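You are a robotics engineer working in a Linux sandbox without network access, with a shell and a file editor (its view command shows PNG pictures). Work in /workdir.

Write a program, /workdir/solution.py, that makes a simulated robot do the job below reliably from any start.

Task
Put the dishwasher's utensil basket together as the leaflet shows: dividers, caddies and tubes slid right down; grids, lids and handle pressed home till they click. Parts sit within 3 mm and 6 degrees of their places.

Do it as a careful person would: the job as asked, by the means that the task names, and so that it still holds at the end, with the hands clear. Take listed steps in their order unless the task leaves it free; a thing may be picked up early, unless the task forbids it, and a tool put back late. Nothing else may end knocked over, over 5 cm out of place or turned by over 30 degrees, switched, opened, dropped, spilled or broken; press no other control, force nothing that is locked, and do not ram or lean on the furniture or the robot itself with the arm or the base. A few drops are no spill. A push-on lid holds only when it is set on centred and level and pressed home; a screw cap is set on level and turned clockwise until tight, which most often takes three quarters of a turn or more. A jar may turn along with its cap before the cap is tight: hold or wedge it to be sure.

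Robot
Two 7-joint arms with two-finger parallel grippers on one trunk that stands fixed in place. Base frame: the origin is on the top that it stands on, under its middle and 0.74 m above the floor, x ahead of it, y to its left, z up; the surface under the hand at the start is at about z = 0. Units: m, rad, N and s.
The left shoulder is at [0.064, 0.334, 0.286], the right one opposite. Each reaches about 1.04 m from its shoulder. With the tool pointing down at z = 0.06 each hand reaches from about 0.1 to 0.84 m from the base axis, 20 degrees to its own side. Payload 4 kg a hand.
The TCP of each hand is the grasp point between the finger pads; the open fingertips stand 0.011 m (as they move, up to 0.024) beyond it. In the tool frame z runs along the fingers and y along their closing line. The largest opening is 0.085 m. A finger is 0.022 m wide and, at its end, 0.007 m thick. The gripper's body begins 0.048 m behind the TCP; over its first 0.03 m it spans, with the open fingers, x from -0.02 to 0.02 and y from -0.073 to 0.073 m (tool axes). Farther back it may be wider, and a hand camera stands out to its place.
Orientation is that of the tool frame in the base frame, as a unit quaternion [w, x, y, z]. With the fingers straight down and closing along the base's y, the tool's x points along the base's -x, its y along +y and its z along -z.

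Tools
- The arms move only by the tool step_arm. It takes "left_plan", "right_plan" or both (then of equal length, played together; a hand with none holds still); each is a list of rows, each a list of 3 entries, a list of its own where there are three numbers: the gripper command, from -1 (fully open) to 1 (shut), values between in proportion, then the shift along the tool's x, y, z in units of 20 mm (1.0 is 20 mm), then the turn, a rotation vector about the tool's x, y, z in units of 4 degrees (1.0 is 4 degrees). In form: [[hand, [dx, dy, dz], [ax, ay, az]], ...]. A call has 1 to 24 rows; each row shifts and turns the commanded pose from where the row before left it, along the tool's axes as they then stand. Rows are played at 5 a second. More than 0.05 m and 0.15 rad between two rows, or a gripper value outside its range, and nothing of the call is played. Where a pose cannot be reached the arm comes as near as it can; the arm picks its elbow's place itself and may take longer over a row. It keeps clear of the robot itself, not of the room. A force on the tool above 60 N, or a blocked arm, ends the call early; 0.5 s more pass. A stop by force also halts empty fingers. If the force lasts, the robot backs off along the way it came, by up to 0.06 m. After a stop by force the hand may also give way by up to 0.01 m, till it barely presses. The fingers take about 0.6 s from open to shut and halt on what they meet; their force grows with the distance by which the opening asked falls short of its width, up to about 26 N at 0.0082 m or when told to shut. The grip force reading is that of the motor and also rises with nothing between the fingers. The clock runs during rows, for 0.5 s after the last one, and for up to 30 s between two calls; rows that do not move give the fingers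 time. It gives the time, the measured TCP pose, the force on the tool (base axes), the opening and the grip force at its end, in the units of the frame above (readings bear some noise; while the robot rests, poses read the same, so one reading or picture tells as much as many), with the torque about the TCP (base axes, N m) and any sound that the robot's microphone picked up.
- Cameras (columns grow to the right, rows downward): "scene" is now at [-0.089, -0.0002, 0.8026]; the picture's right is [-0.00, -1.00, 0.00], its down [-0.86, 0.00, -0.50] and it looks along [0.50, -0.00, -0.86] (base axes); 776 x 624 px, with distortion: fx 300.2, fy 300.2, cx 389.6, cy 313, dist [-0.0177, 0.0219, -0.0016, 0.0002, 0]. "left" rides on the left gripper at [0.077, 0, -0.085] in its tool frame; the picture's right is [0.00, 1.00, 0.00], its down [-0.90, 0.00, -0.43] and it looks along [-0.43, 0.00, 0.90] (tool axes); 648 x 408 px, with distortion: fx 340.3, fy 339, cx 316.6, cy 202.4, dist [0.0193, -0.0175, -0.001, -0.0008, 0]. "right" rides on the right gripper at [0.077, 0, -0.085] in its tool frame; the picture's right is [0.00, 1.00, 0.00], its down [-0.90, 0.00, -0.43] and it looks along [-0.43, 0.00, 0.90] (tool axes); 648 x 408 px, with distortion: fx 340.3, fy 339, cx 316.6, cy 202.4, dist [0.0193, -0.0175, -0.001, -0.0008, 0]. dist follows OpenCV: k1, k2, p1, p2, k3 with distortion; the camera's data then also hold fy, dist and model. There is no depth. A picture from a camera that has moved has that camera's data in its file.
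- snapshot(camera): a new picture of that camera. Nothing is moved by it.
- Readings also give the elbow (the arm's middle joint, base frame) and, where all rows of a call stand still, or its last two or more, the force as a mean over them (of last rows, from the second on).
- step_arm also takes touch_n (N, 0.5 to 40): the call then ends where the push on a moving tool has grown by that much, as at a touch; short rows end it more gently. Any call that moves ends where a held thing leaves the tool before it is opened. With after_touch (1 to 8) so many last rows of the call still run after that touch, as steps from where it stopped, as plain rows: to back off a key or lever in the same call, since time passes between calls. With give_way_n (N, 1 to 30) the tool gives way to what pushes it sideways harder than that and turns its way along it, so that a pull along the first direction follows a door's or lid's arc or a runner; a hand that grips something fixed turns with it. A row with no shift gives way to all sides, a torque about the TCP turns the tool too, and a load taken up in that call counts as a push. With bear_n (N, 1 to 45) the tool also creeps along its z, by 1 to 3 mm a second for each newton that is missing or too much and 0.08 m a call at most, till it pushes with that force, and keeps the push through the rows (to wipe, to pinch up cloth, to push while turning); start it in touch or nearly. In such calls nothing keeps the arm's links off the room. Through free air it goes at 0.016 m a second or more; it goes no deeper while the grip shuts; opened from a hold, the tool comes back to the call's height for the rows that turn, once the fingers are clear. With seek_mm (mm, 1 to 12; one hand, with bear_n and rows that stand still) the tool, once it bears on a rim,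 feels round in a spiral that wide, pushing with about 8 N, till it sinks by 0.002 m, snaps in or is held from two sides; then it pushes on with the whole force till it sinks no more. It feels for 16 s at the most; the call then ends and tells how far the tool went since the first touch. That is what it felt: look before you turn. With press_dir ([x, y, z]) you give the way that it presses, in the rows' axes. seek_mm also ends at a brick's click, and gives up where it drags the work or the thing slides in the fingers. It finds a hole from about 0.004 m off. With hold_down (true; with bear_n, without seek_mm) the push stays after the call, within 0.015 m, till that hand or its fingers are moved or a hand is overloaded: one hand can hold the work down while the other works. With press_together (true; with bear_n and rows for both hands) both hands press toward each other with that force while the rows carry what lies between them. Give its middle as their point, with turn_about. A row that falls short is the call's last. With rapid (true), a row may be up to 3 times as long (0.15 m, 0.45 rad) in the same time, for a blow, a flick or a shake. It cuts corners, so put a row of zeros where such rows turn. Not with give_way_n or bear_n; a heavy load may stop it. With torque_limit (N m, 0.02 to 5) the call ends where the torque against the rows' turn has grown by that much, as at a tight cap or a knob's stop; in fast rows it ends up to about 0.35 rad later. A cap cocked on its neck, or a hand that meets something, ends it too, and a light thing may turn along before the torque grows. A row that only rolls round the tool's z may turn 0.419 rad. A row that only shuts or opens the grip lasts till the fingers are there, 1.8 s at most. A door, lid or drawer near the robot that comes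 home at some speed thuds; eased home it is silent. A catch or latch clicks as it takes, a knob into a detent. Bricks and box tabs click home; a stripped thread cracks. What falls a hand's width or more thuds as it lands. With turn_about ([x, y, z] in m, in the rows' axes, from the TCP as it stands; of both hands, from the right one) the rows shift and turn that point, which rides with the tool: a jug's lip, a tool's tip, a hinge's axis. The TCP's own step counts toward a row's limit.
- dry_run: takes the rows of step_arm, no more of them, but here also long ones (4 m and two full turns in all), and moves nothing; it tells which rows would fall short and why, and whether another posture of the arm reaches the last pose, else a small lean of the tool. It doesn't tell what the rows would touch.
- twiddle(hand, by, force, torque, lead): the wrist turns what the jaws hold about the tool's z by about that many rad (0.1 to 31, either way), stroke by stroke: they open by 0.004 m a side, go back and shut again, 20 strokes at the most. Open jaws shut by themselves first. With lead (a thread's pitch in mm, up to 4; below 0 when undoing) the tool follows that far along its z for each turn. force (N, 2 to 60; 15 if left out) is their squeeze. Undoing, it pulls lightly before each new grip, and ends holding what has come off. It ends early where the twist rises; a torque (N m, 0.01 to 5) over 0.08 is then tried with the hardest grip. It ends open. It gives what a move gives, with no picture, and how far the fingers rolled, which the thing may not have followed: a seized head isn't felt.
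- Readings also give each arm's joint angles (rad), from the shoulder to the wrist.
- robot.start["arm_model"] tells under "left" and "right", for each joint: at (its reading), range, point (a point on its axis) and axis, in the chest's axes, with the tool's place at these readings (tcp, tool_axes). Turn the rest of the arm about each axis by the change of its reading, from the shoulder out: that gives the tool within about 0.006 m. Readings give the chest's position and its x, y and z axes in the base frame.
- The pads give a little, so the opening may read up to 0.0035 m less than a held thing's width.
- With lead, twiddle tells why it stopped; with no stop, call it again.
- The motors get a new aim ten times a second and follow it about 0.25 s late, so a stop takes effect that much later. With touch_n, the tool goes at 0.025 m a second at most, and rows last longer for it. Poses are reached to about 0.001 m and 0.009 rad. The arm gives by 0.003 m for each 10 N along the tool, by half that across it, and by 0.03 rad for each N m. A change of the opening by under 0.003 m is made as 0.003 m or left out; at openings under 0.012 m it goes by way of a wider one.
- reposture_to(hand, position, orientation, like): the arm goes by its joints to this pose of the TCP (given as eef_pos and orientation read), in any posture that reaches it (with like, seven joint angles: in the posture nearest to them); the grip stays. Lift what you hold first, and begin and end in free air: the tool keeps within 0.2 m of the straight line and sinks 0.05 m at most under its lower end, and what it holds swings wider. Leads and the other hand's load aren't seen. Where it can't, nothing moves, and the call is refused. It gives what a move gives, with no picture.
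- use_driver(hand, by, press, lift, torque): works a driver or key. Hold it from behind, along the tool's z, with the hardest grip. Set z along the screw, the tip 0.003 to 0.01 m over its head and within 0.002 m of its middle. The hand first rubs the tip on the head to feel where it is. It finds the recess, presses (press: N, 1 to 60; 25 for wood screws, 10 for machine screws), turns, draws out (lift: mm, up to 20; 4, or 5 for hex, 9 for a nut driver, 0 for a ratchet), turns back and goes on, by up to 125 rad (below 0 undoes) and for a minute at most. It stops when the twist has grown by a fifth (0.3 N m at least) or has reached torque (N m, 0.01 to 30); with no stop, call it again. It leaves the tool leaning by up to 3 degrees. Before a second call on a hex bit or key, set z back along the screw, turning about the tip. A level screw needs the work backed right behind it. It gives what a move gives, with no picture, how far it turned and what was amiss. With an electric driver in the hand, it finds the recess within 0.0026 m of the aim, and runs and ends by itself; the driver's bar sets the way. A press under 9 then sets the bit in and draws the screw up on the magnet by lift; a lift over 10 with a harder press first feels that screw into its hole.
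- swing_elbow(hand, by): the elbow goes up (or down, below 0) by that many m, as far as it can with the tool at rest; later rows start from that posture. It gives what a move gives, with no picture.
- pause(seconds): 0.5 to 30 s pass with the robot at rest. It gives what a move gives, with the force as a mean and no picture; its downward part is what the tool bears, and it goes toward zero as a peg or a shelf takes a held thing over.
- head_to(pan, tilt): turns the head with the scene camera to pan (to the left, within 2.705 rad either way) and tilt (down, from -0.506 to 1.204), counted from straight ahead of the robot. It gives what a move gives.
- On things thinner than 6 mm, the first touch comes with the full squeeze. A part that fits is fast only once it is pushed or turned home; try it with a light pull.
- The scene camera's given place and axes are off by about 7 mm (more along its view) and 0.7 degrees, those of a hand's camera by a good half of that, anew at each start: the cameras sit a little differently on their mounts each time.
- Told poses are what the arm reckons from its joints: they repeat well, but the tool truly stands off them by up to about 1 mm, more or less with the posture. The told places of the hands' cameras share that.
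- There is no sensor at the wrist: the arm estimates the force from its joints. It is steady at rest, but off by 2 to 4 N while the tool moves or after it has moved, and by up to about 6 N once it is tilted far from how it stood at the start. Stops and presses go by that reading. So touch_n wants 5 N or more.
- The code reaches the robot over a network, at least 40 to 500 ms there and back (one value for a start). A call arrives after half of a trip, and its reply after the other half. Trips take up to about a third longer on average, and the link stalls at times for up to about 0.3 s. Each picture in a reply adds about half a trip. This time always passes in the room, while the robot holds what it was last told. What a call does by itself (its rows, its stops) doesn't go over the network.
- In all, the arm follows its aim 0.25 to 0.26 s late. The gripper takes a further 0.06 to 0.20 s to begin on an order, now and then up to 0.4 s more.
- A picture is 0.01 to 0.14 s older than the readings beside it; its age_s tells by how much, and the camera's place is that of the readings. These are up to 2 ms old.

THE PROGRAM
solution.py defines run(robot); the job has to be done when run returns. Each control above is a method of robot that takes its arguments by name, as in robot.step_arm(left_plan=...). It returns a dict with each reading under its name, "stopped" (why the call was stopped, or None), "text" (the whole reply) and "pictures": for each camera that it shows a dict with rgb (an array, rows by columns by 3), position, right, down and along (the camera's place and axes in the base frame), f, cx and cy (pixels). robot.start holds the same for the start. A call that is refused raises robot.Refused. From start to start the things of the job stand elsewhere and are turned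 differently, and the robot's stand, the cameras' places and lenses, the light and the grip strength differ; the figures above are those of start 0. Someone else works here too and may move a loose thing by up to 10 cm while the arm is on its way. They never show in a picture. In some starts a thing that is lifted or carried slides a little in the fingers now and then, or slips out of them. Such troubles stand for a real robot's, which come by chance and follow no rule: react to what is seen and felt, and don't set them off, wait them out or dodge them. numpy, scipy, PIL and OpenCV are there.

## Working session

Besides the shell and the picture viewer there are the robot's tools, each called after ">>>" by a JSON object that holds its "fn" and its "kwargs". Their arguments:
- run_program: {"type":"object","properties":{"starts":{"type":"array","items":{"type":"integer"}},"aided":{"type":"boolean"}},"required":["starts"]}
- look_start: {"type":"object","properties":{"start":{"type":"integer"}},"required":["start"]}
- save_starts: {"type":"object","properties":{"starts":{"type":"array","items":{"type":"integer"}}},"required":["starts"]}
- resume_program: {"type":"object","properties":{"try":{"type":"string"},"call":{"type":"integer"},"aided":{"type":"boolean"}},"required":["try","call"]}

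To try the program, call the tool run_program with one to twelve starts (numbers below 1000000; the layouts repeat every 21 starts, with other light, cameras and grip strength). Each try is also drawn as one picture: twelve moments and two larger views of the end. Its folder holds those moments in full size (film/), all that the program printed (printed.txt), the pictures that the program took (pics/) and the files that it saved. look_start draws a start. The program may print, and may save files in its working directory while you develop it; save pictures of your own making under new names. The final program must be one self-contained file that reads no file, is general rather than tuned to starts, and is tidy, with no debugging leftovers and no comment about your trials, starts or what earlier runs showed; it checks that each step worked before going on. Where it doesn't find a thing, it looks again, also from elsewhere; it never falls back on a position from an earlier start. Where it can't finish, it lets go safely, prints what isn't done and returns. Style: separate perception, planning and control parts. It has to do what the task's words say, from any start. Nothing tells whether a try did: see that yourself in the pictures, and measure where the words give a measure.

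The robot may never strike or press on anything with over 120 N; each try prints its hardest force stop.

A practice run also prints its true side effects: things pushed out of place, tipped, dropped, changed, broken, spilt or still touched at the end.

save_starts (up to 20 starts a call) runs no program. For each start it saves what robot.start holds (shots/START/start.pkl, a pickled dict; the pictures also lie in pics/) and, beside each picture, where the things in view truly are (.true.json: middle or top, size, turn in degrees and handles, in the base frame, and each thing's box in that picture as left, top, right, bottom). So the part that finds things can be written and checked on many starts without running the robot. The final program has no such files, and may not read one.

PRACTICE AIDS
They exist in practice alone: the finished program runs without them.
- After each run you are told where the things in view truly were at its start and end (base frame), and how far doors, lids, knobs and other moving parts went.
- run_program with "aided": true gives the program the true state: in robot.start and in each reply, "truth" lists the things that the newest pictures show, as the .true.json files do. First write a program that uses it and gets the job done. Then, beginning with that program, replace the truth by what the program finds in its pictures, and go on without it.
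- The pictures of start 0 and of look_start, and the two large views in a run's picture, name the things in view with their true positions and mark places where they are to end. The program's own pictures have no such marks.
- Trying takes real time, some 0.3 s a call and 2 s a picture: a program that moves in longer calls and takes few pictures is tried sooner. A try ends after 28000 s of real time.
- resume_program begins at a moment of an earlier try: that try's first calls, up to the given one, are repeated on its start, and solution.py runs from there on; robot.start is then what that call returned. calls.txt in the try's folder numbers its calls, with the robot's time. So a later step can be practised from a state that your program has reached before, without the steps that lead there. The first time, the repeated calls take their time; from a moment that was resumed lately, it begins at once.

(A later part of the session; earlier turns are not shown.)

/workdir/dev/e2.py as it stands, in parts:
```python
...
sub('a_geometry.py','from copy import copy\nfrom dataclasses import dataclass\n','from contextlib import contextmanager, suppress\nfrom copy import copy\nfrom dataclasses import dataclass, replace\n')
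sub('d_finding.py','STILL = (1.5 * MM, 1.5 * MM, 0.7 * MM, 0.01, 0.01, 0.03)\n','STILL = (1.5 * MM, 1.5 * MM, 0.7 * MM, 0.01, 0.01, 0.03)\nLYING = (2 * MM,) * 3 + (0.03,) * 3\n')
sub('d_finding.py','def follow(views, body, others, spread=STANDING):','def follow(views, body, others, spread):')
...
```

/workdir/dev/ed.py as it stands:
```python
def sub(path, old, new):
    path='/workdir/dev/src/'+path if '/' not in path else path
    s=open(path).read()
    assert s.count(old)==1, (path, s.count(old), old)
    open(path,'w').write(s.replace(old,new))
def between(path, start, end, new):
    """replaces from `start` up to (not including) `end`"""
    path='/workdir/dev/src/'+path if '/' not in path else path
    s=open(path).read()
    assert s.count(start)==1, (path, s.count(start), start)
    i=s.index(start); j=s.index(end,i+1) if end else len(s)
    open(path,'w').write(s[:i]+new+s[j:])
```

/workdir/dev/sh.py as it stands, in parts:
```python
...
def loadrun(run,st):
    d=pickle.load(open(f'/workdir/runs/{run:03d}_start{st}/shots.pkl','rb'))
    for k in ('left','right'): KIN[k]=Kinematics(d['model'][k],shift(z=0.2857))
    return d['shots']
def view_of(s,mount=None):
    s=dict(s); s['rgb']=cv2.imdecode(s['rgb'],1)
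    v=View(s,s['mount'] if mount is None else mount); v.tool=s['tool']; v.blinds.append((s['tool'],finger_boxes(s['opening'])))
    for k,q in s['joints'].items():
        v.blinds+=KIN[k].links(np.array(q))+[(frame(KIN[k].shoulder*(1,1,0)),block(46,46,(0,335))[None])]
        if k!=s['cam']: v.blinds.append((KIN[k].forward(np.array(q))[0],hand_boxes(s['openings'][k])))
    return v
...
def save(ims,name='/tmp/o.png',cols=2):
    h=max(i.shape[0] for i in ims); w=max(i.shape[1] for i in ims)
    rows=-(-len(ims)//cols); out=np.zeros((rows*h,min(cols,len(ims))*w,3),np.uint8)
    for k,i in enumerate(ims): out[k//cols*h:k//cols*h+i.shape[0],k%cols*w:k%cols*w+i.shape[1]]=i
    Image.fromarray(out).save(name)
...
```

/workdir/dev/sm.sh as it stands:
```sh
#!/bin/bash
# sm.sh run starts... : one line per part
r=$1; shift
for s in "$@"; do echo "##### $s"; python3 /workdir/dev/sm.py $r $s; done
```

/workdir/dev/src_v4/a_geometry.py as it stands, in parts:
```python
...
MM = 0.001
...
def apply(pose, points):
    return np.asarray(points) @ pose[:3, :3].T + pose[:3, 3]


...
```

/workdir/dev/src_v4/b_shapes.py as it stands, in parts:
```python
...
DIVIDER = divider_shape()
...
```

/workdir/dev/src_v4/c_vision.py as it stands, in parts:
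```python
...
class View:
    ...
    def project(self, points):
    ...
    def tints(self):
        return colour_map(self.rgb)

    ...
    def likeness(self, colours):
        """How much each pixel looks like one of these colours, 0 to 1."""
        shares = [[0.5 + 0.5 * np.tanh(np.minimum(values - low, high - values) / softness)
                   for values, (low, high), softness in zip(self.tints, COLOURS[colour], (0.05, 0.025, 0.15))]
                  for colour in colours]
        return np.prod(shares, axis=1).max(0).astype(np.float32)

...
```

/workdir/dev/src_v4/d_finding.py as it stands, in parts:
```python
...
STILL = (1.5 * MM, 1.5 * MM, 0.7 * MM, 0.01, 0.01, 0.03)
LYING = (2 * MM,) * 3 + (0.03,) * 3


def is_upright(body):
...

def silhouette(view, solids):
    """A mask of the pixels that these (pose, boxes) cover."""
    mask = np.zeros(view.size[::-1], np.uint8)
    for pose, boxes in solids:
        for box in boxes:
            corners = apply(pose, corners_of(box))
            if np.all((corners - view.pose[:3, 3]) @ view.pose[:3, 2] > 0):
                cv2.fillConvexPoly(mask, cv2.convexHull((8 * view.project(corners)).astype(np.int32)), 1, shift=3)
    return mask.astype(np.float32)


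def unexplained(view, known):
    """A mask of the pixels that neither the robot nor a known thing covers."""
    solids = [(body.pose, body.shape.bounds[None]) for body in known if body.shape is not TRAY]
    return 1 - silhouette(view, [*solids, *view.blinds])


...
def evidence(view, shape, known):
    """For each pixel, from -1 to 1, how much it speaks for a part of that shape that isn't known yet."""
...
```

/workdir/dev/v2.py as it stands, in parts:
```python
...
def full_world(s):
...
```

>>> {"fn": "run_program", "kwargs": {"starts": [13,14,15,16], "aided": true}}

```text
start 13: the program ran to its end; ended at 411 s after 164 calls; force stops 0; side effects: none; picture: runs/020_start13/film.png
truly, at the start (base frame, m): utensil basket middle [0.431, 0.157, 0.05], turned -85.0 degrees; basket divider middle [0.413, 0.509, 0.052], turned -90.0 degrees; side caddy middle [0.182, 0.612, 0.035], turned 161.0 degrees; chopstick tube middle [0.457, -0.177, 0.044], turned 178.0 degrees; basket divider middle [0.414, 0.434, 0.052], turned -90.0 degrees; side caddy middle [0.229, 0.351, 0.039], turned 24.0 degrees; chopstick tube middle [0.454, -0.257, 0.044], turned 178.0 degrees; caddy lid middle [0.36, -0.214, 0.017], turned -92.0 degrees; fork grid middle [0.247, -0.132, 0.017], turned -92.0 degrees; spoon grid middle [0.178, -0.215, 0.017], turned 82.0 degrees; caddy lid middle [0.357, -0.292, 0.017], turned -92.0 degrees; fork grid middle [0.242, -0.288, 0.017], turned -92.0 degrees; spoon grid middle [0.372, -0.136, 0.017], turned -92.0 degrees; basket handle middle [0.414, 0.358, 0.082], turned -90.0 degrees; grid tray middle [0.34, -0.213, 0.006], turned -92.0 degrees; utensil basket leaflet middle [0.638, 0.158, 0.133], turned -88.0 degrees
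truly, at the end (base frame, m): utensil basket middle [0.432, 0.142, 0.05], turned -85.0 degrees; basket divider middle [0.413, 0.509, 0.052], turned -90.0 degrees; side caddy middle [0.182, 0.612, 0.035], turned 161.0 degrees; chopstick tube middle [0.457, -0.177, 0.044], turned 178.0 degrees; basket divider middle [0.442, 0.091, 0.121], turned -85.0 degrees; side caddy middle [0.229, 0.351, 0.039], turned 24.0 degrees; chopstick tube middle [0.454, -0.257, 0.044], turned 178.0 degrees; caddy lid middle [0.36, -0.214, 0.017], turned -92.0 degrees; fork grid middle [0.247, -0.132, 0.017], turned -92.0 degrees; spoon grid middle [0.178, -0.215, 0.017], turned 82.0 degrees; caddy lid middle [0.357, -0.292, 0.017], turned -92.0 degrees; fork grid middle [0.242, -0.288, 0.017], turned -92.0 degrees; spoon grid middle [0.372, -0.136, 0.017], turned -92.0 degrees; basket handle middle [0.414, 0.359, 0.082], turned -90.0 degrees; grid tray middle [0.34, -0.213, 0.006], turned -92.0 degrees; divider tray middle [0.354, 0.434, 0.012], turned -90.0 degrees
         ~~~~~~~~~^^^^^^^^^^^^^^^^^^^^^^^^^^^^^^^^^^^^^^^^^^^^^^^^^^^^^^^^^
                     borderMode=cv2.BORDER_REPLICATE)
                     ^^^^^^^^^^^^^^^^^^^^^^^^^^^^^^^^
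cv2.error: OpenCV(4.12.0) /io/opencv/modules/imgproc/src/imgwarp.cpp:1713: error: (-215:Assertion failed) dst.cols < SHRT_MAX && dst.rows < SHRT_MAX && src.cols < SHRT_MAX && src.rows < SHRT_MAX in function 'remap'

start 14: the program ran to its end; ended at 485 s after 187 calls; force stops 0; side effects: none; picture: runs/020_start14/film.png
truly, at the start (base frame, m): utensil basket middle [0.437, 0.142, 0.05], turned -78.0 degrees; basket divider middle [0.403, 0.521, 0.052], turned -90.0 degrees; side caddy middle [0.291, 0.52, 0.039], turned 8.0 degrees; chopstick tube middle [0.456, -0.14, 0.044], turned -180.0 degrees; basket divider middle [0.403, 0.446, 0.052], turned -90.0 degrees; side caddy middle [0.284, 0.407, 0.039], turned 159.0 degrees; chopstick tube middle [0.456, -0.22, 0.044], turned -180.0 degrees; caddy lid middle [0.36, -0.18, 0.017], turned -90.0 degrees; fork grid middle [0.245, -0.102, 0.017], turned -90.0 degrees; spoon grid middle [0.245, -0.18, 0.017], turned -90.0 degrees; caddy lid middle [0.36, -0.258, 0.017], turned -90.0 degrees; fork grid middle [0.245, -0.258, 0.017], turned -90.0 degrees; spoon grid middle [0.37, -0.102, 0.017], turned -90.0 degrees; basket handle middle [0.403, 0.37, 0.082], turned -90.0 degrees; utensil basket leaflet middle [0.63, 0.105, 0.133], turned -89.0 degrees; grid tray middle [0.34, -0.18, 0.006], turned -90.0 degrees
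truly, at the end (base frame, m): utensil basket middle [0.438, 0.141, 0.05], turned -78.0 degrees; basket divider middle [0.452, 0.091, 0.052], turned 102.0 degrees; side caddy middle [0.292, 0.52, 0.039], turned 8.0 degrees; chopstick tube middle [0.456, -0.14, 0.044], turned -180.0 degrees; basket divider middle [0.43, 0.193, 0.052], turned -78.0 degrees; side caddy middle [0.284, 0.407, 0.039], turned 159.0 degrees; chopstick tube middle [0.456, -0.22, 0.044], turned -180.0 degrees; caddy lid middle [0.36, -0.18, 0.017], turned -90.0 degrees; fork grid middle [0.245, -0.102, 0.017], turned -90.0 degrees; spoon grid middle [0.245, -0.18, 0.017], turned -90.0 degrees; caddy lid middle [0.36, -0.258, 0.017], turned -90.0 degrees; fork grid middle [0.245, -0.258, 0.017], turned -90.0 degrees; spoon grid middle [0.37, -0.102, 0.017], turned -90.0 degrees; basket handle middle [0.403, 0.369, 0.082], turned -90.0 degrees; grid tray middle [0.34, -0.18, 0.006], turned -90.0 degrees; divider tray middle [0.343, 0.446, 0.012], turned -90.0 degrees
         ~~~~~~~~~^^^^^^^^^^^^^^^^^^^^^^^^^^^^^^^^^^^^^^^^^^^^^^^^^^^^^^^^^
                     borderMode=cv2.BORDER_REPLICATE)
                     ^^^^^^^^^^^^^^^^^^^^^^^^^^^^^^^^
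cv2.error: OpenCV(4.12.0) /io/opencv/modules/imgproc/src/imgwarp.cpp:1713: error: (-215:Assertion failed) dst.cols < SHRT_MAX && dst.rows < SHRT_MAX && src.cols < SHRT_MAX && src.rows < SHRT_MAX in function 'remap'

start 15: the program ran to its end; ended at 716 s after 289 calls; force stops 0; side effects: none; picture: runs/020_start15/film.png
truly, at the start (base frame, m): utensil basket middle [0.445, 0.146, 0.05], turned -89.0 degrees; basket divider middle [0.427, 0.522, 0.052], turned -91.0 degrees; side caddy middle [0.293, 0.522, 0.039], turned 145.0 degrees; chopstick tube middle [0.443, -0.19, 0.044], turned 173.0 degrees; basket divider middle [0.426, 0.447, 0.052], turned -91.0 degrees; side caddy middle [0.24, 0.393, 0.039], turned 17.0 degrees; chopstick tube middle [0.433, -0.269, 0.044], turned 173.0 degrees; caddy lid middle [0.343, -0.217, 0.017], turned -97.0 degrees; fork grid middle [0.146, -0.11, 0.015], turned -83.0 degrees; spoon grid middle [0.266, -0.201, 0.017], turned -1.0 degrees; caddy lid middle [0.333, -0.295, 0.017], turned -97.0 degrees; fork grid middle [0.219, -0.28, 0.017], turned -97.0 degrees; spoon grid middle [0.363, -0.141, 0.017], turned -97.0 degrees; basket handle middle [0.424, 0.37, 0.082], turned -91.0 degrees; utensil basket leaflet middle [0.64, 0.135, 0.133], turned -90.0 degrees; grid tray middle [0.323, -0.215, 0.006], turned -97.0 degrees
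truly, at the end (base frame, m): utensil basket middle [0.404, 0.152, 0.05], turned -67.0 degrees; basket divider middle [0.428, 0.106, 0.052], turned 113.0 degrees; side caddy middle [0.293, 0.523, 0.039], turned 145.0 degrees; chopstick tube middle [0.443, -0.19, 0.044], turned 173.0 degrees; basket divider middle [0.387, 0.202, 0.052], turned 113.0 degrees; side caddy middle [0.241, 0.393, 0.039], turned 17.0 degrees; chopstick tube middle [0.433, -0.269, 0.044], turned 173.0 degrees; caddy lid middle [0.343, -0.217, 0.017], turned -97.0 degrees; fork grid middle [0.146, -0.11, 0.015], turned -83.0 degrees; spoon grid middle [0.266, -0.201, 0.017], turned -1.0 degrees; caddy lid middle [0.333, -0.295, 0.017], turned -97.0 degrees; fork grid middle [0.219, -0.28, 0.017], turned -97.0 degrees; spoon grid middle [0.363, -0.141, 0.017], turned -97.0 degrees; basket handle middle [0.425, 0.371, 0.082], turned -91.0 degrees; checked napkin middle [0.13, -0.519, 0.017], its own corners [[0.077, -0.516, 0.025], [0.139, -0.607, 0.003], [0.106, -0.561, 0.032], [0.07, -0.408, 0.003]], 19% lying open; divider tray middle [0.366, 0.448, 0.012], turned -91.0 degrees
Not done: spoon grid, spoon grid, fork grid, fork grid, caddy, caddy, caddy lid, caddy lid, tube, tube, handle

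start 16: the program ran to its end; ended at 192 s after 65 calls; force stops 0; side effects: none; picture: runs/020_start16/film.png
truly, at the start (base frame, m): utensil basket middle [0.427, 0.082, 0.05], turned -96.0 degrees; basket divider middle [0.416, 0.5, 0.052], turned -87.0 degrees; side caddy middle [0.277, 0.627, 0.035], turned 11.0 degrees; chopstick tube middle [0.456, -0.14, 0.044], turned -180.0 degrees; basket divider middle [0.42, 0.425, 0.052], turned -87.0 degrees; side caddy middle [0.315, 0.355, 0.039], turned -46.0 degrees; chopstick tube middle [0.456, -0.22, 0.044], turned -180.0 degrees; caddy lid middle [0.36, -0.18, 0.017], turned -90.0 degrees; fork grid middle [0.245, -0.102, 0.017], turned -90.0 degrees; spoon grid middle [0.172, -0.178, 0.016], turned -74.0 degrees; caddy lid middle [0.36, -0.258, 0.017], turned -90.0 degrees; fork grid middle [0.245, -0.258, 0.017], turned -90.0 degrees; spoon grid middle [0.37, -0.102, 0.017], turned -90.0 degrees; basket handle middle [0.424, 0.349, 0.082], turned -87.0 degrees; grid tray middle [0.34, -0.18, 0.006], turned -90.0 degrees; utensil basket leaflet middle [0.635, 0.057, 0.133], turned -91.0 degrees
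truly, at the end (base frame, m): utensil basket middle [0.448, 0.134, 0.05], turned -93.0 degrees; basket divider middle [0.416, 0.5, 0.052], turned -87.0 degrees; chopstick tube middle [0.456, -0.14, 0.044], turned -180.0 degrees; basket divider middle [0.42, 0.425, 0.052], turned -87.0 degrees; side caddy middle [0.315, 0.355, 0.039], turned -46.0 degrees; chopstick tube middle [0.456, -0.22, 0.044], turned -180.0 degrees; caddy lid middle [0.36, -0.18, 0.017], turned -90.0 degrees; fork grid middle [0.245, -0.102, 0.017], turned -90.0 degrees; spoon grid middle [0.172, -0.178, 0.016], turned -74.0 degrees; caddy lid middle [0.36, -0.258, 0.017], turned -90.0 degrees; fork grid middle [0.245, -0.258, 0.017], turned -90.0 degrees; spoon grid middle [0.37, -0.102, 0.017], turned -90.0 degrees; basket handle middle [0.424, 0.349, 0.082], turned -87.0 degrees; utensil basket leaflet middle [0.635, 0.057, 0.133], turned -91.0 degrees; checked napkin middle [0.13, -0.519, 0.017], its own corners [[0.077, -0.516, 0.025], [0.139, -0.607, 0.003], [0.106, -0.561, 0.032], [0.07, -0.408, 0.003]], 19% lying open; divider tray middle [0.36, 0.422, 0.012], turned -87.0 degrees
line 2305, in slide_basket
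    self.take_hold(arm, basket, pick.grip)
    ~~~~~~~~~~~~~~^^^^^^^^^^^^^^^^^^^^^^^^
  File "solution.py", line 2245, in take_hold
    self.close_in(arm, body, grip)
    ~~~~~~~~~~~~~^^^^^^^^^^^^^^^^^
  File "solution.py", line 2223, in close_in
    raise Trouble(f"the {body.shape.name} isn't where it was", body.middle)
<run_path>.Trouble: the basket isn't where it was
```

```bash
cd /workdir/dev; ./sm.sh 20 13 14 15 16
```

```text
##### 13
 <slide basket left [ 0. -15. 0. 0. 0. 0.]@p17> <slid 0.8 [ 1.1 -0.3 0.1 -0. -0. -0.5]@p19>
c69 p19 divider l L1:. <INJECT divider [0.443 0.091 0.156]@p22> HELD@p24[7,0,11,0,12,0] q0.39,0.67 q0.39,0.68 HELD@p30[2,0,13,0,-6,0] HELD@p32[10,0,9,0,11,0] q0.39,0.71 <TROUBLE divider slipped out of fingers@p34> <stopped reposture_to stopped (left hand): held thing left tool; commanded pose is now measured@p34> <tumbled divider 1.22 0.3 [0.606 0.07 0.13 ] 91 T[163.8, -20.7, 9.2, -76.4] tilt 52@p38> <tumbled divider 0.57 0.3 [0.598 0.158 0.16 ] 53 T[155.6, 67.3, 39.3, 9.2] tilt 52@p38> <tumbled divider 0.22 0.3 [0.58 0.012 0.119] 123 T[137.7, -79.0, -2.4, -59.6] tilt 52@p38> <Traceback (most recent call last):@p46>
  File "solution.py", line 2710, in run
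  STATE['job'] = Job(robot); experiment(STATE['job'])
  ~~~~~~~~~~^^^^^^^^^^^^^^
  File "solution.py", line 2746, in experiment
  job.fill_one_seat()
  ~~~~~~~~~~~~~~~~~^^
  File "solution.py", line 2535, in fill_one_seat
  self.advance(self.world.next_seats())
  ~~~~~~~~~~~~^^^^^^^^^^^^^^^^^^^^^^^^^
  File "solution.py", line 2560, in advance
  return self.search(seats[0].shape)
  ~~~~~~~~~~~^^^^^^^^^^^^^^^^
  File "solution.py", line 2625, in search
  self.scout.search_table(0.3 + 0.04 * self.searches)
  ~~~~~~~~~~~~~~~~~~~~~~~^^^^^^^^^^^^^^^^^^^^^^^^^^^^
  File "solution.py", line 2176, in search_table
  self.add_missing(views, WORK_AREA)
  ~~~~~~~~~~~~~~~~^^^^^^^^^^^^^^^^^^
  File "solution.py", line 2164, in add_missing
  self.world.things += find_tumbled(views, shape, self.world.things, area, self.world.missing(shape))
  ~~~~~~~~~~~~^^^^^^^^^^^^^^^^^^^^^^^^^ (repeated)^^^^^^^^^^^^^^^^
  File "solution.py", line 1115, in find_tumbled
  poses, score = swarm.settle()
  ~~~~~~~~~~~~^^
  File "solution.py", line 1058, in settle
  chosen = np.argsort(-self.scores(self.middles, self.axes, 6))[:size]
  ~~~~~~~~~~~^^^^^^^^^^^^^^^^^^^^^^^^^^^^
  File "solution.py", line 1053, in scores
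  total = total + (areas * sample(image, view.project(points))).mean(1)
  ~~~~~~^^^^^^^^^^^^^^^^^^^^^^^^^^^^^
  File "solution.py", line 483, in sample
  return cv2.remap(image, pixels[..., 0], pixels[..., 1], cv2.INTER_LINEAR,
  ~~~~~~~~~^^^^^^^^^^^^^^^^^^^^^^^^^ (repeated)^^^^^^^
  borderMode=cv2.BORDER_REPLICATE)
  ^^^^^^^^^^^^^^^^^^^^^^^^^^^^^^^^
  cv2.error: OpenCV(4.12.0) /io/opencv/modules/imgproc/src/imgwarp.cpp:1713: error: (-215:Assertion failed) dst.cols < SHRT_MAX && dst.rows < SHRT_MAX && src.cols
  
   <cpu 95@p46>
##### 14

c56 p17 divider l L1: <INJECT divider [0.402 0.445 0.183]@p18> <TROUBLE divider slipped out of fingers@p18> <tumbled divider 0.6 0.79 [0.398 0.445 0.053] 2 T[-0.9, -0.3, 1.2, -0.1] tilt 2@p22>
c84 p22 divider l:... ok
c120 p31 divider l L2:.. <INJECT divider [0.435 0.193 0.156]@p36> <TROUBLE divider slipped out of fingers@p36> <tumbled divider 0.38 0.32 [0.603 0.213 0.153] 124 T[173.4, 20.3, 100.7, 35.6] tilt 0@p40> <tumbled divider 0.1 0.22 [0.596 0.118 0.161] 56 T[144.1, 27.3, 109.4, -61.2] tilt 0@p40> <Traceback (most recent call last):@p48>
  File "solution.py", line 2710, in run
  STATE['job'] = Job(robot); experiment(STATE['job'])
  ~~~~~~~~~~^^^^^^^^^^^^^^
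  File "solution.py", line 2746, in experiment
  job.fill_one_seat()
  ~~~~~~~~~~~~~~~~~^^
  File "solution.py", line 2535, in fill_one_seat
  self.advance(self.world.next_seats())
  ~~~~~~~~~~~~^^^^^^^^^^^^^^^^^^^^^^^^^
  File "solution.py", line 2560, in advance
  return self.search(seats[0].shape)
  ~~~~~~~~~~~^^^^^^^^^^^^^^^^
  File "solution.py", line 2625, in search
  self.scout.search_table(0.3 + 0.04 * self.searches)
  ~~~~~~~~~~~~~~~~~~~~~~~^^^^^^^^^^^^^^^^^^^^^^^^^^^^
  File "solution.py", line 2176, in search_table
  self.add_missing(views, WORK_AREA)
  ~~~~~~~~~~~~~~~~^^^^^^^^^^^^^^^^^^
  File "solution.py", line 2164, in add_missing
  self.world.things += find_tumbled(views, shape, self.world.things, area, self.world.missing(shape))
  ~~~~~~~~~~~~^^^^^^^^^^^^^^^^^^^^^^^^^ (repeated)^^^^^^^^^^^^^^^^
  File "solution.py", line 1115, in find_tumbled
  poses, score = swarm.settle()
  ~~~~~~~~~~~~^^
  File "solution.py", line 1058, in settle
  chosen = np.argsort(-self.scores(self.middles, self.axes, 6))[:size]
  ~~~~~~~~~~~^^^^^^^^^^^^^^^^^^^^^^^^^^^^
  File "solution.py", line 1053, in scores
  total = total + (areas * sample(image, view.project(points))).mean(1)
  ~~~~~~^^^^^^^^^^^^^^^^^^^^^^^^^^^^^
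  File "solution.py", line 483, in sample
  return cv2.remap(image, pixels[..., 0], pixels[..., 1], cv2.INTER_LINEAR,
  ~~~~~~~~~^^^^^^^^^^^^^^^^^^^^^^^^^ (repeated)^^^^^^^
  borderMode=cv2.BORDER_REPLICATE)
  ^^^^^^^^^^^^^^^^^^^^^^^^^^^^^^^^
  cv2.error: OpenCV(4.12.0) /io/opencv/modules/imgproc/src/imgwarp.cpp:1713: error: (-215:Assertion failed) dst.cols < SHRT_MAX && dst.rows < SHRT_MAX && src.cols
  
   <cpu 88@p48>
##### 15

c56 p17 divider l L1:. <INJECT divider [0.45 0.096 0.156]@p20> <TROUBLE divider isn't seen in hand@p22> <TROUBLE divider isn't seen in hand@p24> <TROUBLE divider isn't seen in hand@p26> <TROUBLE divider isn't seen in hand@p28> <TROUBLE divider isn't seen in hand@p30> <TROUBLE divider isn't seen in hand@p32> <TROUBLE divider isn't seen in hand@p34> <TROUBLE divider isn't seen in hand@p36> <-> LAY None None None@p36> <follow basket 0.55 [-40.1 6.6 -0.1 -0. 0. 20.8] T[0.7, 1.0, -0.1, -0.8] tilt 0@p41> <recheck divider 0.38 [ 0.2 0.3 -0.5 0.1 -0.8 0.7]> <tumbled divider 1.39 0.91 [0.283 0.046 0.002] 90 T[-0.4, 0.9, 0.4, 72.9] tilt 90@p41>
c158 p41 divider l: HELD@p44[0,1,4,0,0,0].. ok
c197 p50 divider l PINCH83: <-> HANDOVER [0.363 0.034 0.236] -96 -1.4@p51> <INJECT divider [0.28 0.049 0.137]@p51> <TROUBLE divider slipped out of fingers@p51> <tumbled divider 1.41 0.93 [0.281 0.051 0.003] 90 T[-1.1, 0.8, 0.8, -64.5] tilt 90@p55>
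c227 p55 divider l PINCH83: <-> HANDOVER [0.363 0.034 0.236] -96 -1.4@p56> <refused it found no way there; nothing moved@p59> <TROUBLE right arm finds no way to its goal@p59>... ok <cpu 108@p67>
##### 16
 <slide basket left [ 0. 10. 0. 0. 0. 0.]@p17> see0.34[15,5,0,0,0,8,-5,-47,0,6] see0.38[18,-4,0,0,0,11,-2,-57,0,8] <Traceback (most recent call last):@p19>
  File "solution.py", line 2710, in run
  STATE['job'] = Job(robot); experiment(STATE['job'])
  ~~~~~~~~~~^^^^^^^^^^^^^^
  File "solution.py", line 2741, in experiment
  job.make_room()
  ~~~~~~~~~~~~~^^
  File "solution.py", line 2647, in make_room
  self.handler.slide_basket(pick, goal)
  ~~~~~~~~~~~~~~~~~~~~~~~~~^^^^^^^^^^^^
  File "solution.py", line 2305, in slide_basket
  self.take_hold(arm, basket, pick.grip)
  ~~~~~~~~~~~~~~^^^^^^^^^^^^^^^^^^^^^^^^
  File "solution.py", line 2245, in take_hold
  self.close_in(arm, body, grip)
  ~~~~~~~~~~~~~^^^^^^^^^^^^^^^^^
  File "solution.py", line 2223, in close_in
  raise Trouble(f"{body.shape.name} isn't where it was", body.middle)
  <run_path>.Trouble: basket isn't where it was
   <cpu 57@p19>
```

```bash
cd /workdir/dev; python3 sh.py 20 13 "[23,24,35,36,37,38]"
```

```text
(no output)
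```

View /tmp/o.png

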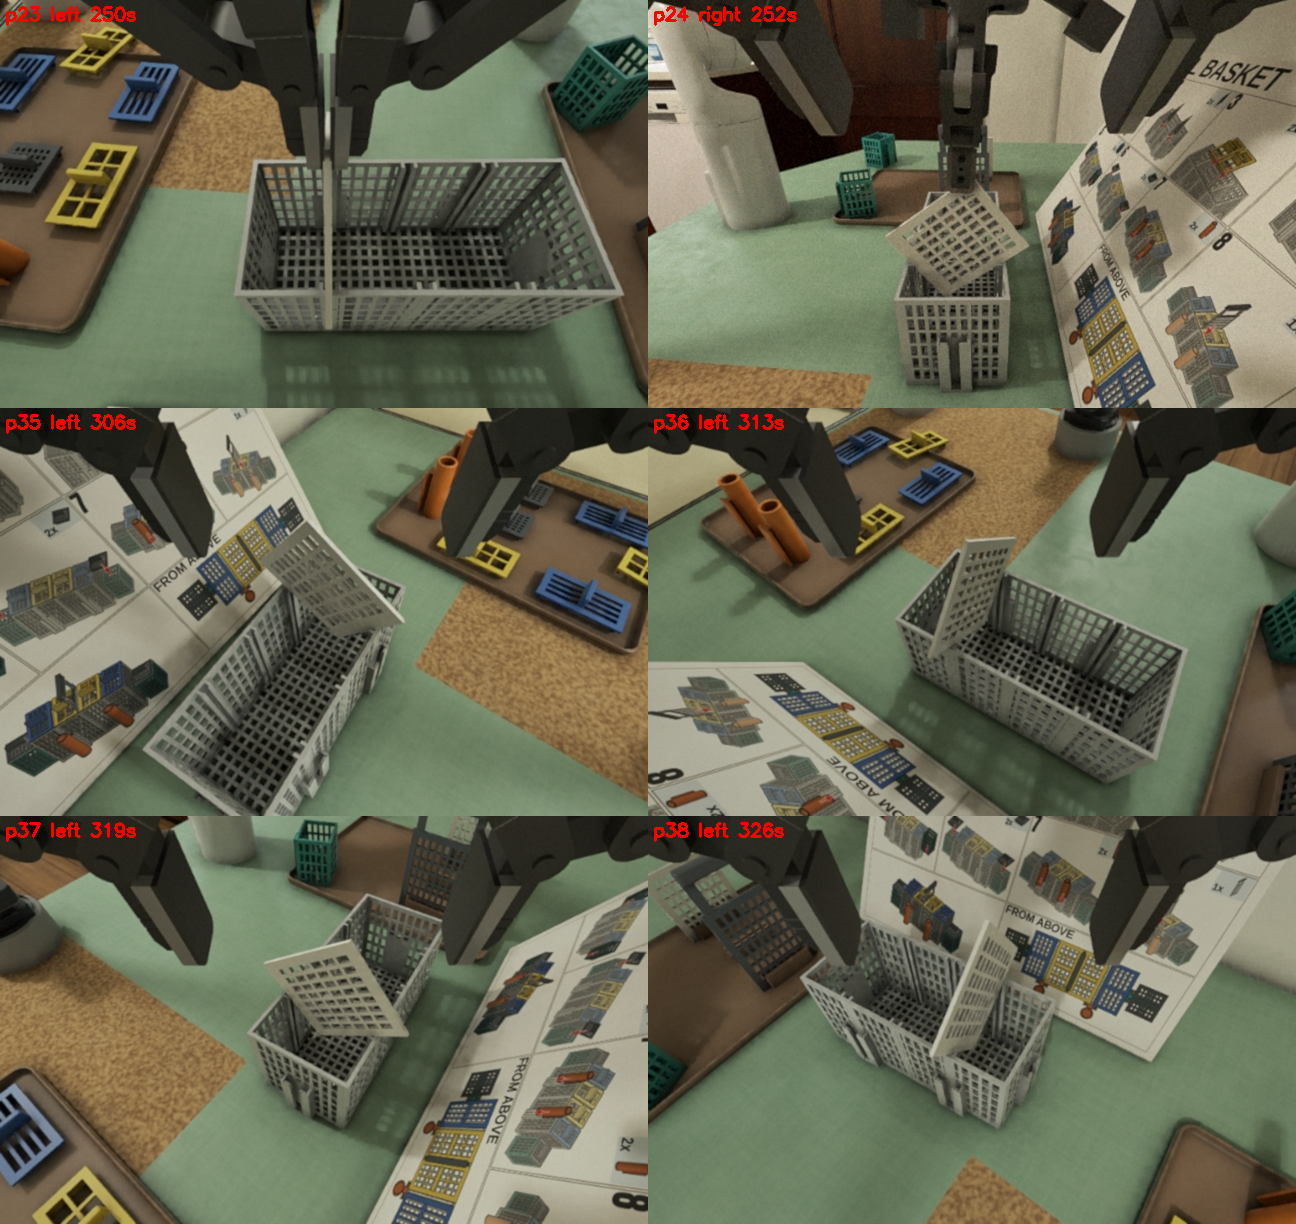

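```bash
cd /workdir/dev; cat > x4.py <<'E'
from sh import *
from v2 import full_world
run,st,ks=int(sys.argv[1]),int(sys.argv[2]),eval(sys.argv[3])
sh=loadrun(run,st); w=full_world(sh[ks[-1]]); ims=[]
print([(b.shape.name,np.round(b.middle,2).tolist()) for b in w.things])
for k in ks:
    v=view_of(sh[k]); e=evidence(v,DIVIDER,w.things)
    t=v.tints
    wm=np.clip((cv2.GaussianBlur(t[0],(0,0),1.5)+0.1)/0.3,0,1)
    ims+= [cv2.resize(np.dstack([np.clip(-e,0,1),np.clip(e,0,1),0*e])[::-1,::-1]*160+v.rgb[::-1,::-1]*0.35,None,fx=.8,fy=.8).astype(np.uint8), cv2.resize(cv2.applyColorMap((wm*255).astype(np.uint8),cv2.COLORMAP_JET)[::-1,::-1,::-1],None,fx=.8,fy=.8)]
save(ims)
E
python3 x4.py 20 13 "[35,36,38]"
```

```text
[('basket', [0.43, 0.14, 0.05]), ('leaflet', [0.62, 0.16, 0.13]), ('caddy', [0.23, 0.35, 0.04]), ('caddy', [0.18, 0.61, 0.03]), ('tube', [0.46, -0.18, 0.04]), ('tube', [0.46, -0.26, 0.04]), ('spoon grid', [0.37, -0.13, 0.02]), ('spoon grid', [0.18, -0.21, 0.02]), ('fork grid', [0.24, -0.29, 0.02]), ('fork grid', [0.25, -0.13, 0.02]), ('tray', [0.35, 0.43, 0.0]), ('tray', [0.34, -0.21, 0.0]), ('caddy lid', [0.36, -0.21, 0.02]), ('caddy lid', [0.36, -0.29, 0.02]), ('divider', [0.41, 0.51, 0.05]), ('handle', [0.42, 0.36, 0.08])]
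```

View /tmp/o.png

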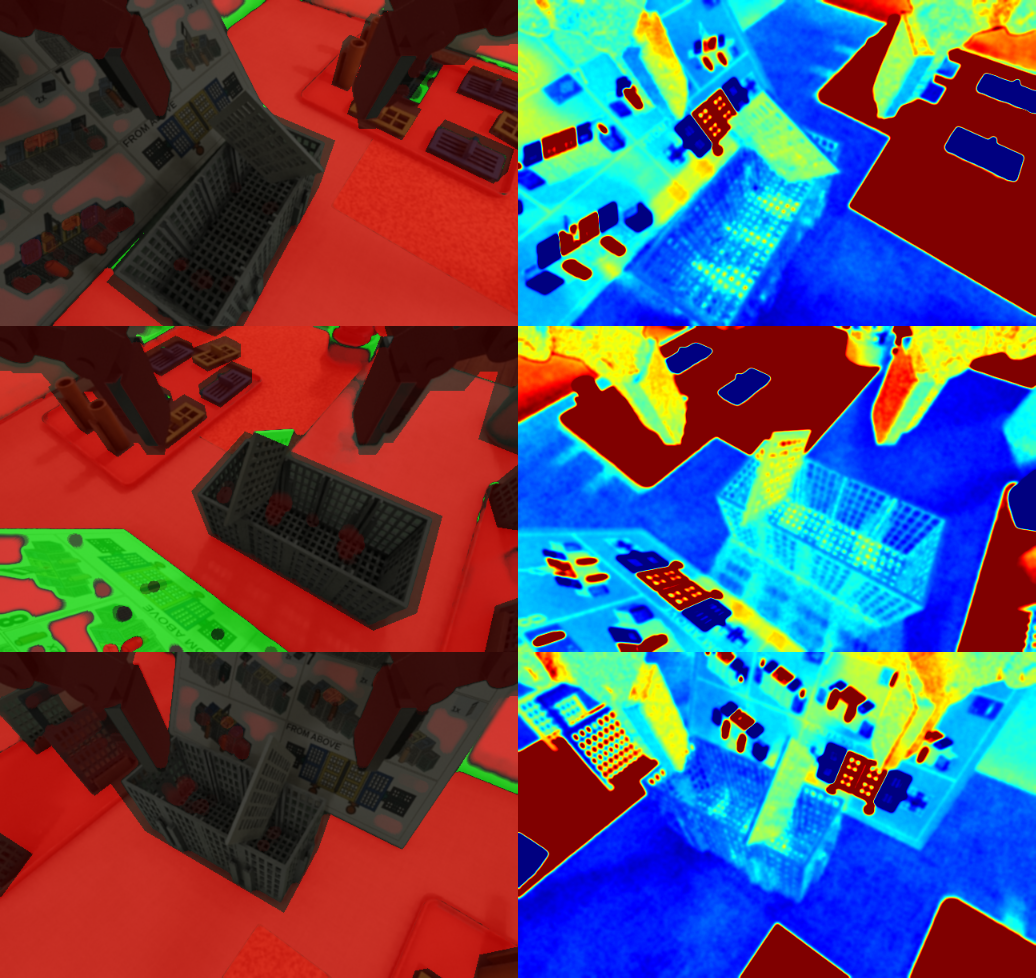

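```bash
cd /workdir/dev; grep -h "DROP" ../runs/016_*/log.txt | cut -c1-260 | grep -i divider; cat w1.py
```

```text
 412.0 c166 p37 DROP divider 34 4 [0.412, 0.175] ([0.338, 0.107, 0.002], 18.0, 90)
 471.6 c193 p42 DROP divider 39 4 [0.415, 0.347] ([0.302, 0.44, 0.041], 102.0, 90)
 442.6 c165 p37 DROP divider 34 4 [0.411, 0.016] ([0.411, 0.05, 0.035], 155.0, 51)
 498.7 c191 p42 DROP divider 39 4 [0.39, 0.063] ([0.411, 0.05, 0.035], 154.0, 51)
 443.0 c162 p36 DROP divider 33 4 [0.379, 0.438] ([0.395, 0.394, 0.052], -93.0, 2)
 505.7 c192 p42 DROP divider 39 4 [0.463, 0.151] ([0.446, 0.106, 0.102], -61.0, 90)
 386.5 c160 p36 DROP divider 33 4 [0.443, 0.286] ([0.399, 0.345, 0.023], -85.0, 74)
 462.2 c187 p41 DROP divider 38 4 [0.453, 0.246] ([0.436, 0.223, 0.023], -3.0, 90)
"""offline test of find_tumbled: w1.py start [first picture ...]"""
from v2 import *
import re,d_finding
NAMES = {'divider': 'basket divider', 'handle': 'basket handle', 'caddy lid': 'caddy lid', 'tube': 'chopstick tube', 'fork grid': 'fork grid', 'spoon grid': 'spoon grid', 'caddy': 'side caddy'}
def cases(st,run=16):
    sh=loadrun(run,st)
    for l in open(f'/workdir/runs/{run:03d}_start{st}/log.txt'):
        m=re.search(r'DROP (.*?) (\d+) (\d) (\[.*?\])',l)
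        if m:
            n,c=int(m[2]),int(m[3]); shape=BYNAME[m[1]]; spot=np.array(eval(m[4])); W=world_of(sh[n])
            truth={tuple(t['centre']):t for s in sh[n:n+c] for t in s['truth'] if t['name']==NAMES[shape.name]}.values()
            truth=[t for t in truth if all(np.linalg.norm(b.middle-t['centre'])>8*MM for b in W if b.shape is shape) and np.abs(t['centre'][:2]-spot).max()<0.2]
            yield n,shape,[view_of(s) for s in sh[n:n+c]],W,spot,truth
def err(body,truth):
    if not truth: return 'none'
    t=min(truth,key=lambda t:np.linalg.norm(body.middle-t['centre']))
    return f"{np.linalg.norm(body.middle-t['centre'])/MM:.0f}mm/{np.degrees(np.arccos(np.clip(body.pose[2,2],-1,1)))-t['tilt']:.0f}"
if __name__=='__main__':
  st=int(sys.argv[1]); only=list(map(int,sys.argv[2:])); ims=[]
  for n,shape,views,W,spot,truth in cases(st):
    if only and n not in only: continue
    LOG.clear(); t0=time.process_time()
    found=find_tumbled(views,shape,W,area_around(spot,0.2),max(1,len(truth)))
    inb=['B' if box_distance(apply(inverse(W[0].pose),np.array([t['centre']])),BASKET.bounds[None])[0]<0 else '' for t in truth]
    print(st,n,shape.name,[f"{i}z{t['centre'][2]/MM:.0f}t{t['tilt']}" for t,i in zip(truth,inb)],'found',[err(b,truth) for b in found],'|',
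          ' ; '.join(f"{s:.2f} {err(Body(shape,p[0]),truth)} "+' '.join(f"{m:.2f}:{err(b,truth)}" for b,m in sorted(r,key=lambda x:-x[1])[:2]) for s,p,r in LOG),f'{time.process_time()-t0:.0f}s',flush=True)
    if only:
        for s,p,r in LOG[:2]:
            b=max(r,key=lambda x:x[1])[0] if r else Body(shape,p[0])
            ims+=[draw(v,[b],W,sc=3) for v in views[:4]]
  if only: save(ims,cols=4)
```

```bash
cd /workdir/dev; python3 - <<'E'
from ed import *
between('d_finding.py','def silhouette(','def unexplained(','''def silhouette(view, solids):
    """A mask of the pixels that these (pose, boxes) cover."""
    mask = np.zeros(view.size[::-1], np.uint8)
    for pose, boxes in solids:
        for box in boxes:
            points = apply(pose, box[0] + BOX_FRAME * (box[1] - box[0]))
            points = points[(points - view.pose[:3, 3]) @ view.pose[:3, 2] > 0.01]
            if len(points):
                cv2.fillConvexPoly(mask, cv2.convexHull((8 * view.project(points)).astype(np.int32)), 1, shift=3)
    return mask.astype(np.float32)


''')
sub('d_finding.py','''LYING = (2 * MM,) * 3 + (0.03,) * 3
''','''LYING = (2 * MM,) * 3 + (0.03,) * 3
BOX_FRAME = np.array([point for point in product(np.linspace(0, 1, 7), repeat=3) if np.isin(point, (0, 1)).sum() > 1])
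''')
E
cat > x5.py <<'E'
from sh import *
from v2 import full_world
def warmer(view,basket):
    weights=np.exp(8*(view.tints[2]-5))*view.likeness(("white",))+1e-4
    warmth=cv2.GaussianBlur(weights*view.tints[0],(0,0),2.5)/cv2.GaussianBlur(weights,(0,0),2.5)
    mask=silhouette(view,[(basket.pose,basket.shape.bounds[None])])>0
    return warmth-np.quantile(warmth[mask],0.4),mask
ims=[]
for run,st,ks in [(20,13,[35,37]),(20,14,[37,39]),(16,2,[34,36]),(16,5,[39,41]),(16,9,[38,40]),(16,1,[34,36])]:
    sh=loadrun(run,st); w=full_world(sh[ks[-1]])
    for k in ks:
        v=view_of(sh[k]); d,m=warmer(v,w.basket)
        ys,xs=np.nonzero(m); cy,cx=int(ys.mean()),int(xs.mean()); 
        cut=lambda im: cv2.getRectSubPix(np.ascontiguousarray(im),(300,220),(cx,cy))[::-1,::-1]
        ims+=[cut(v.rgb),cut(cv2.applyColorMap((np.clip((d+0.05)/0.2,0,1)*255).astype(np.uint8),cv2.COLORMAP_JET)[:,:,::-1])]
save(ims,cols=4)
E
python3 x5.py
```

```text
(no output)
```

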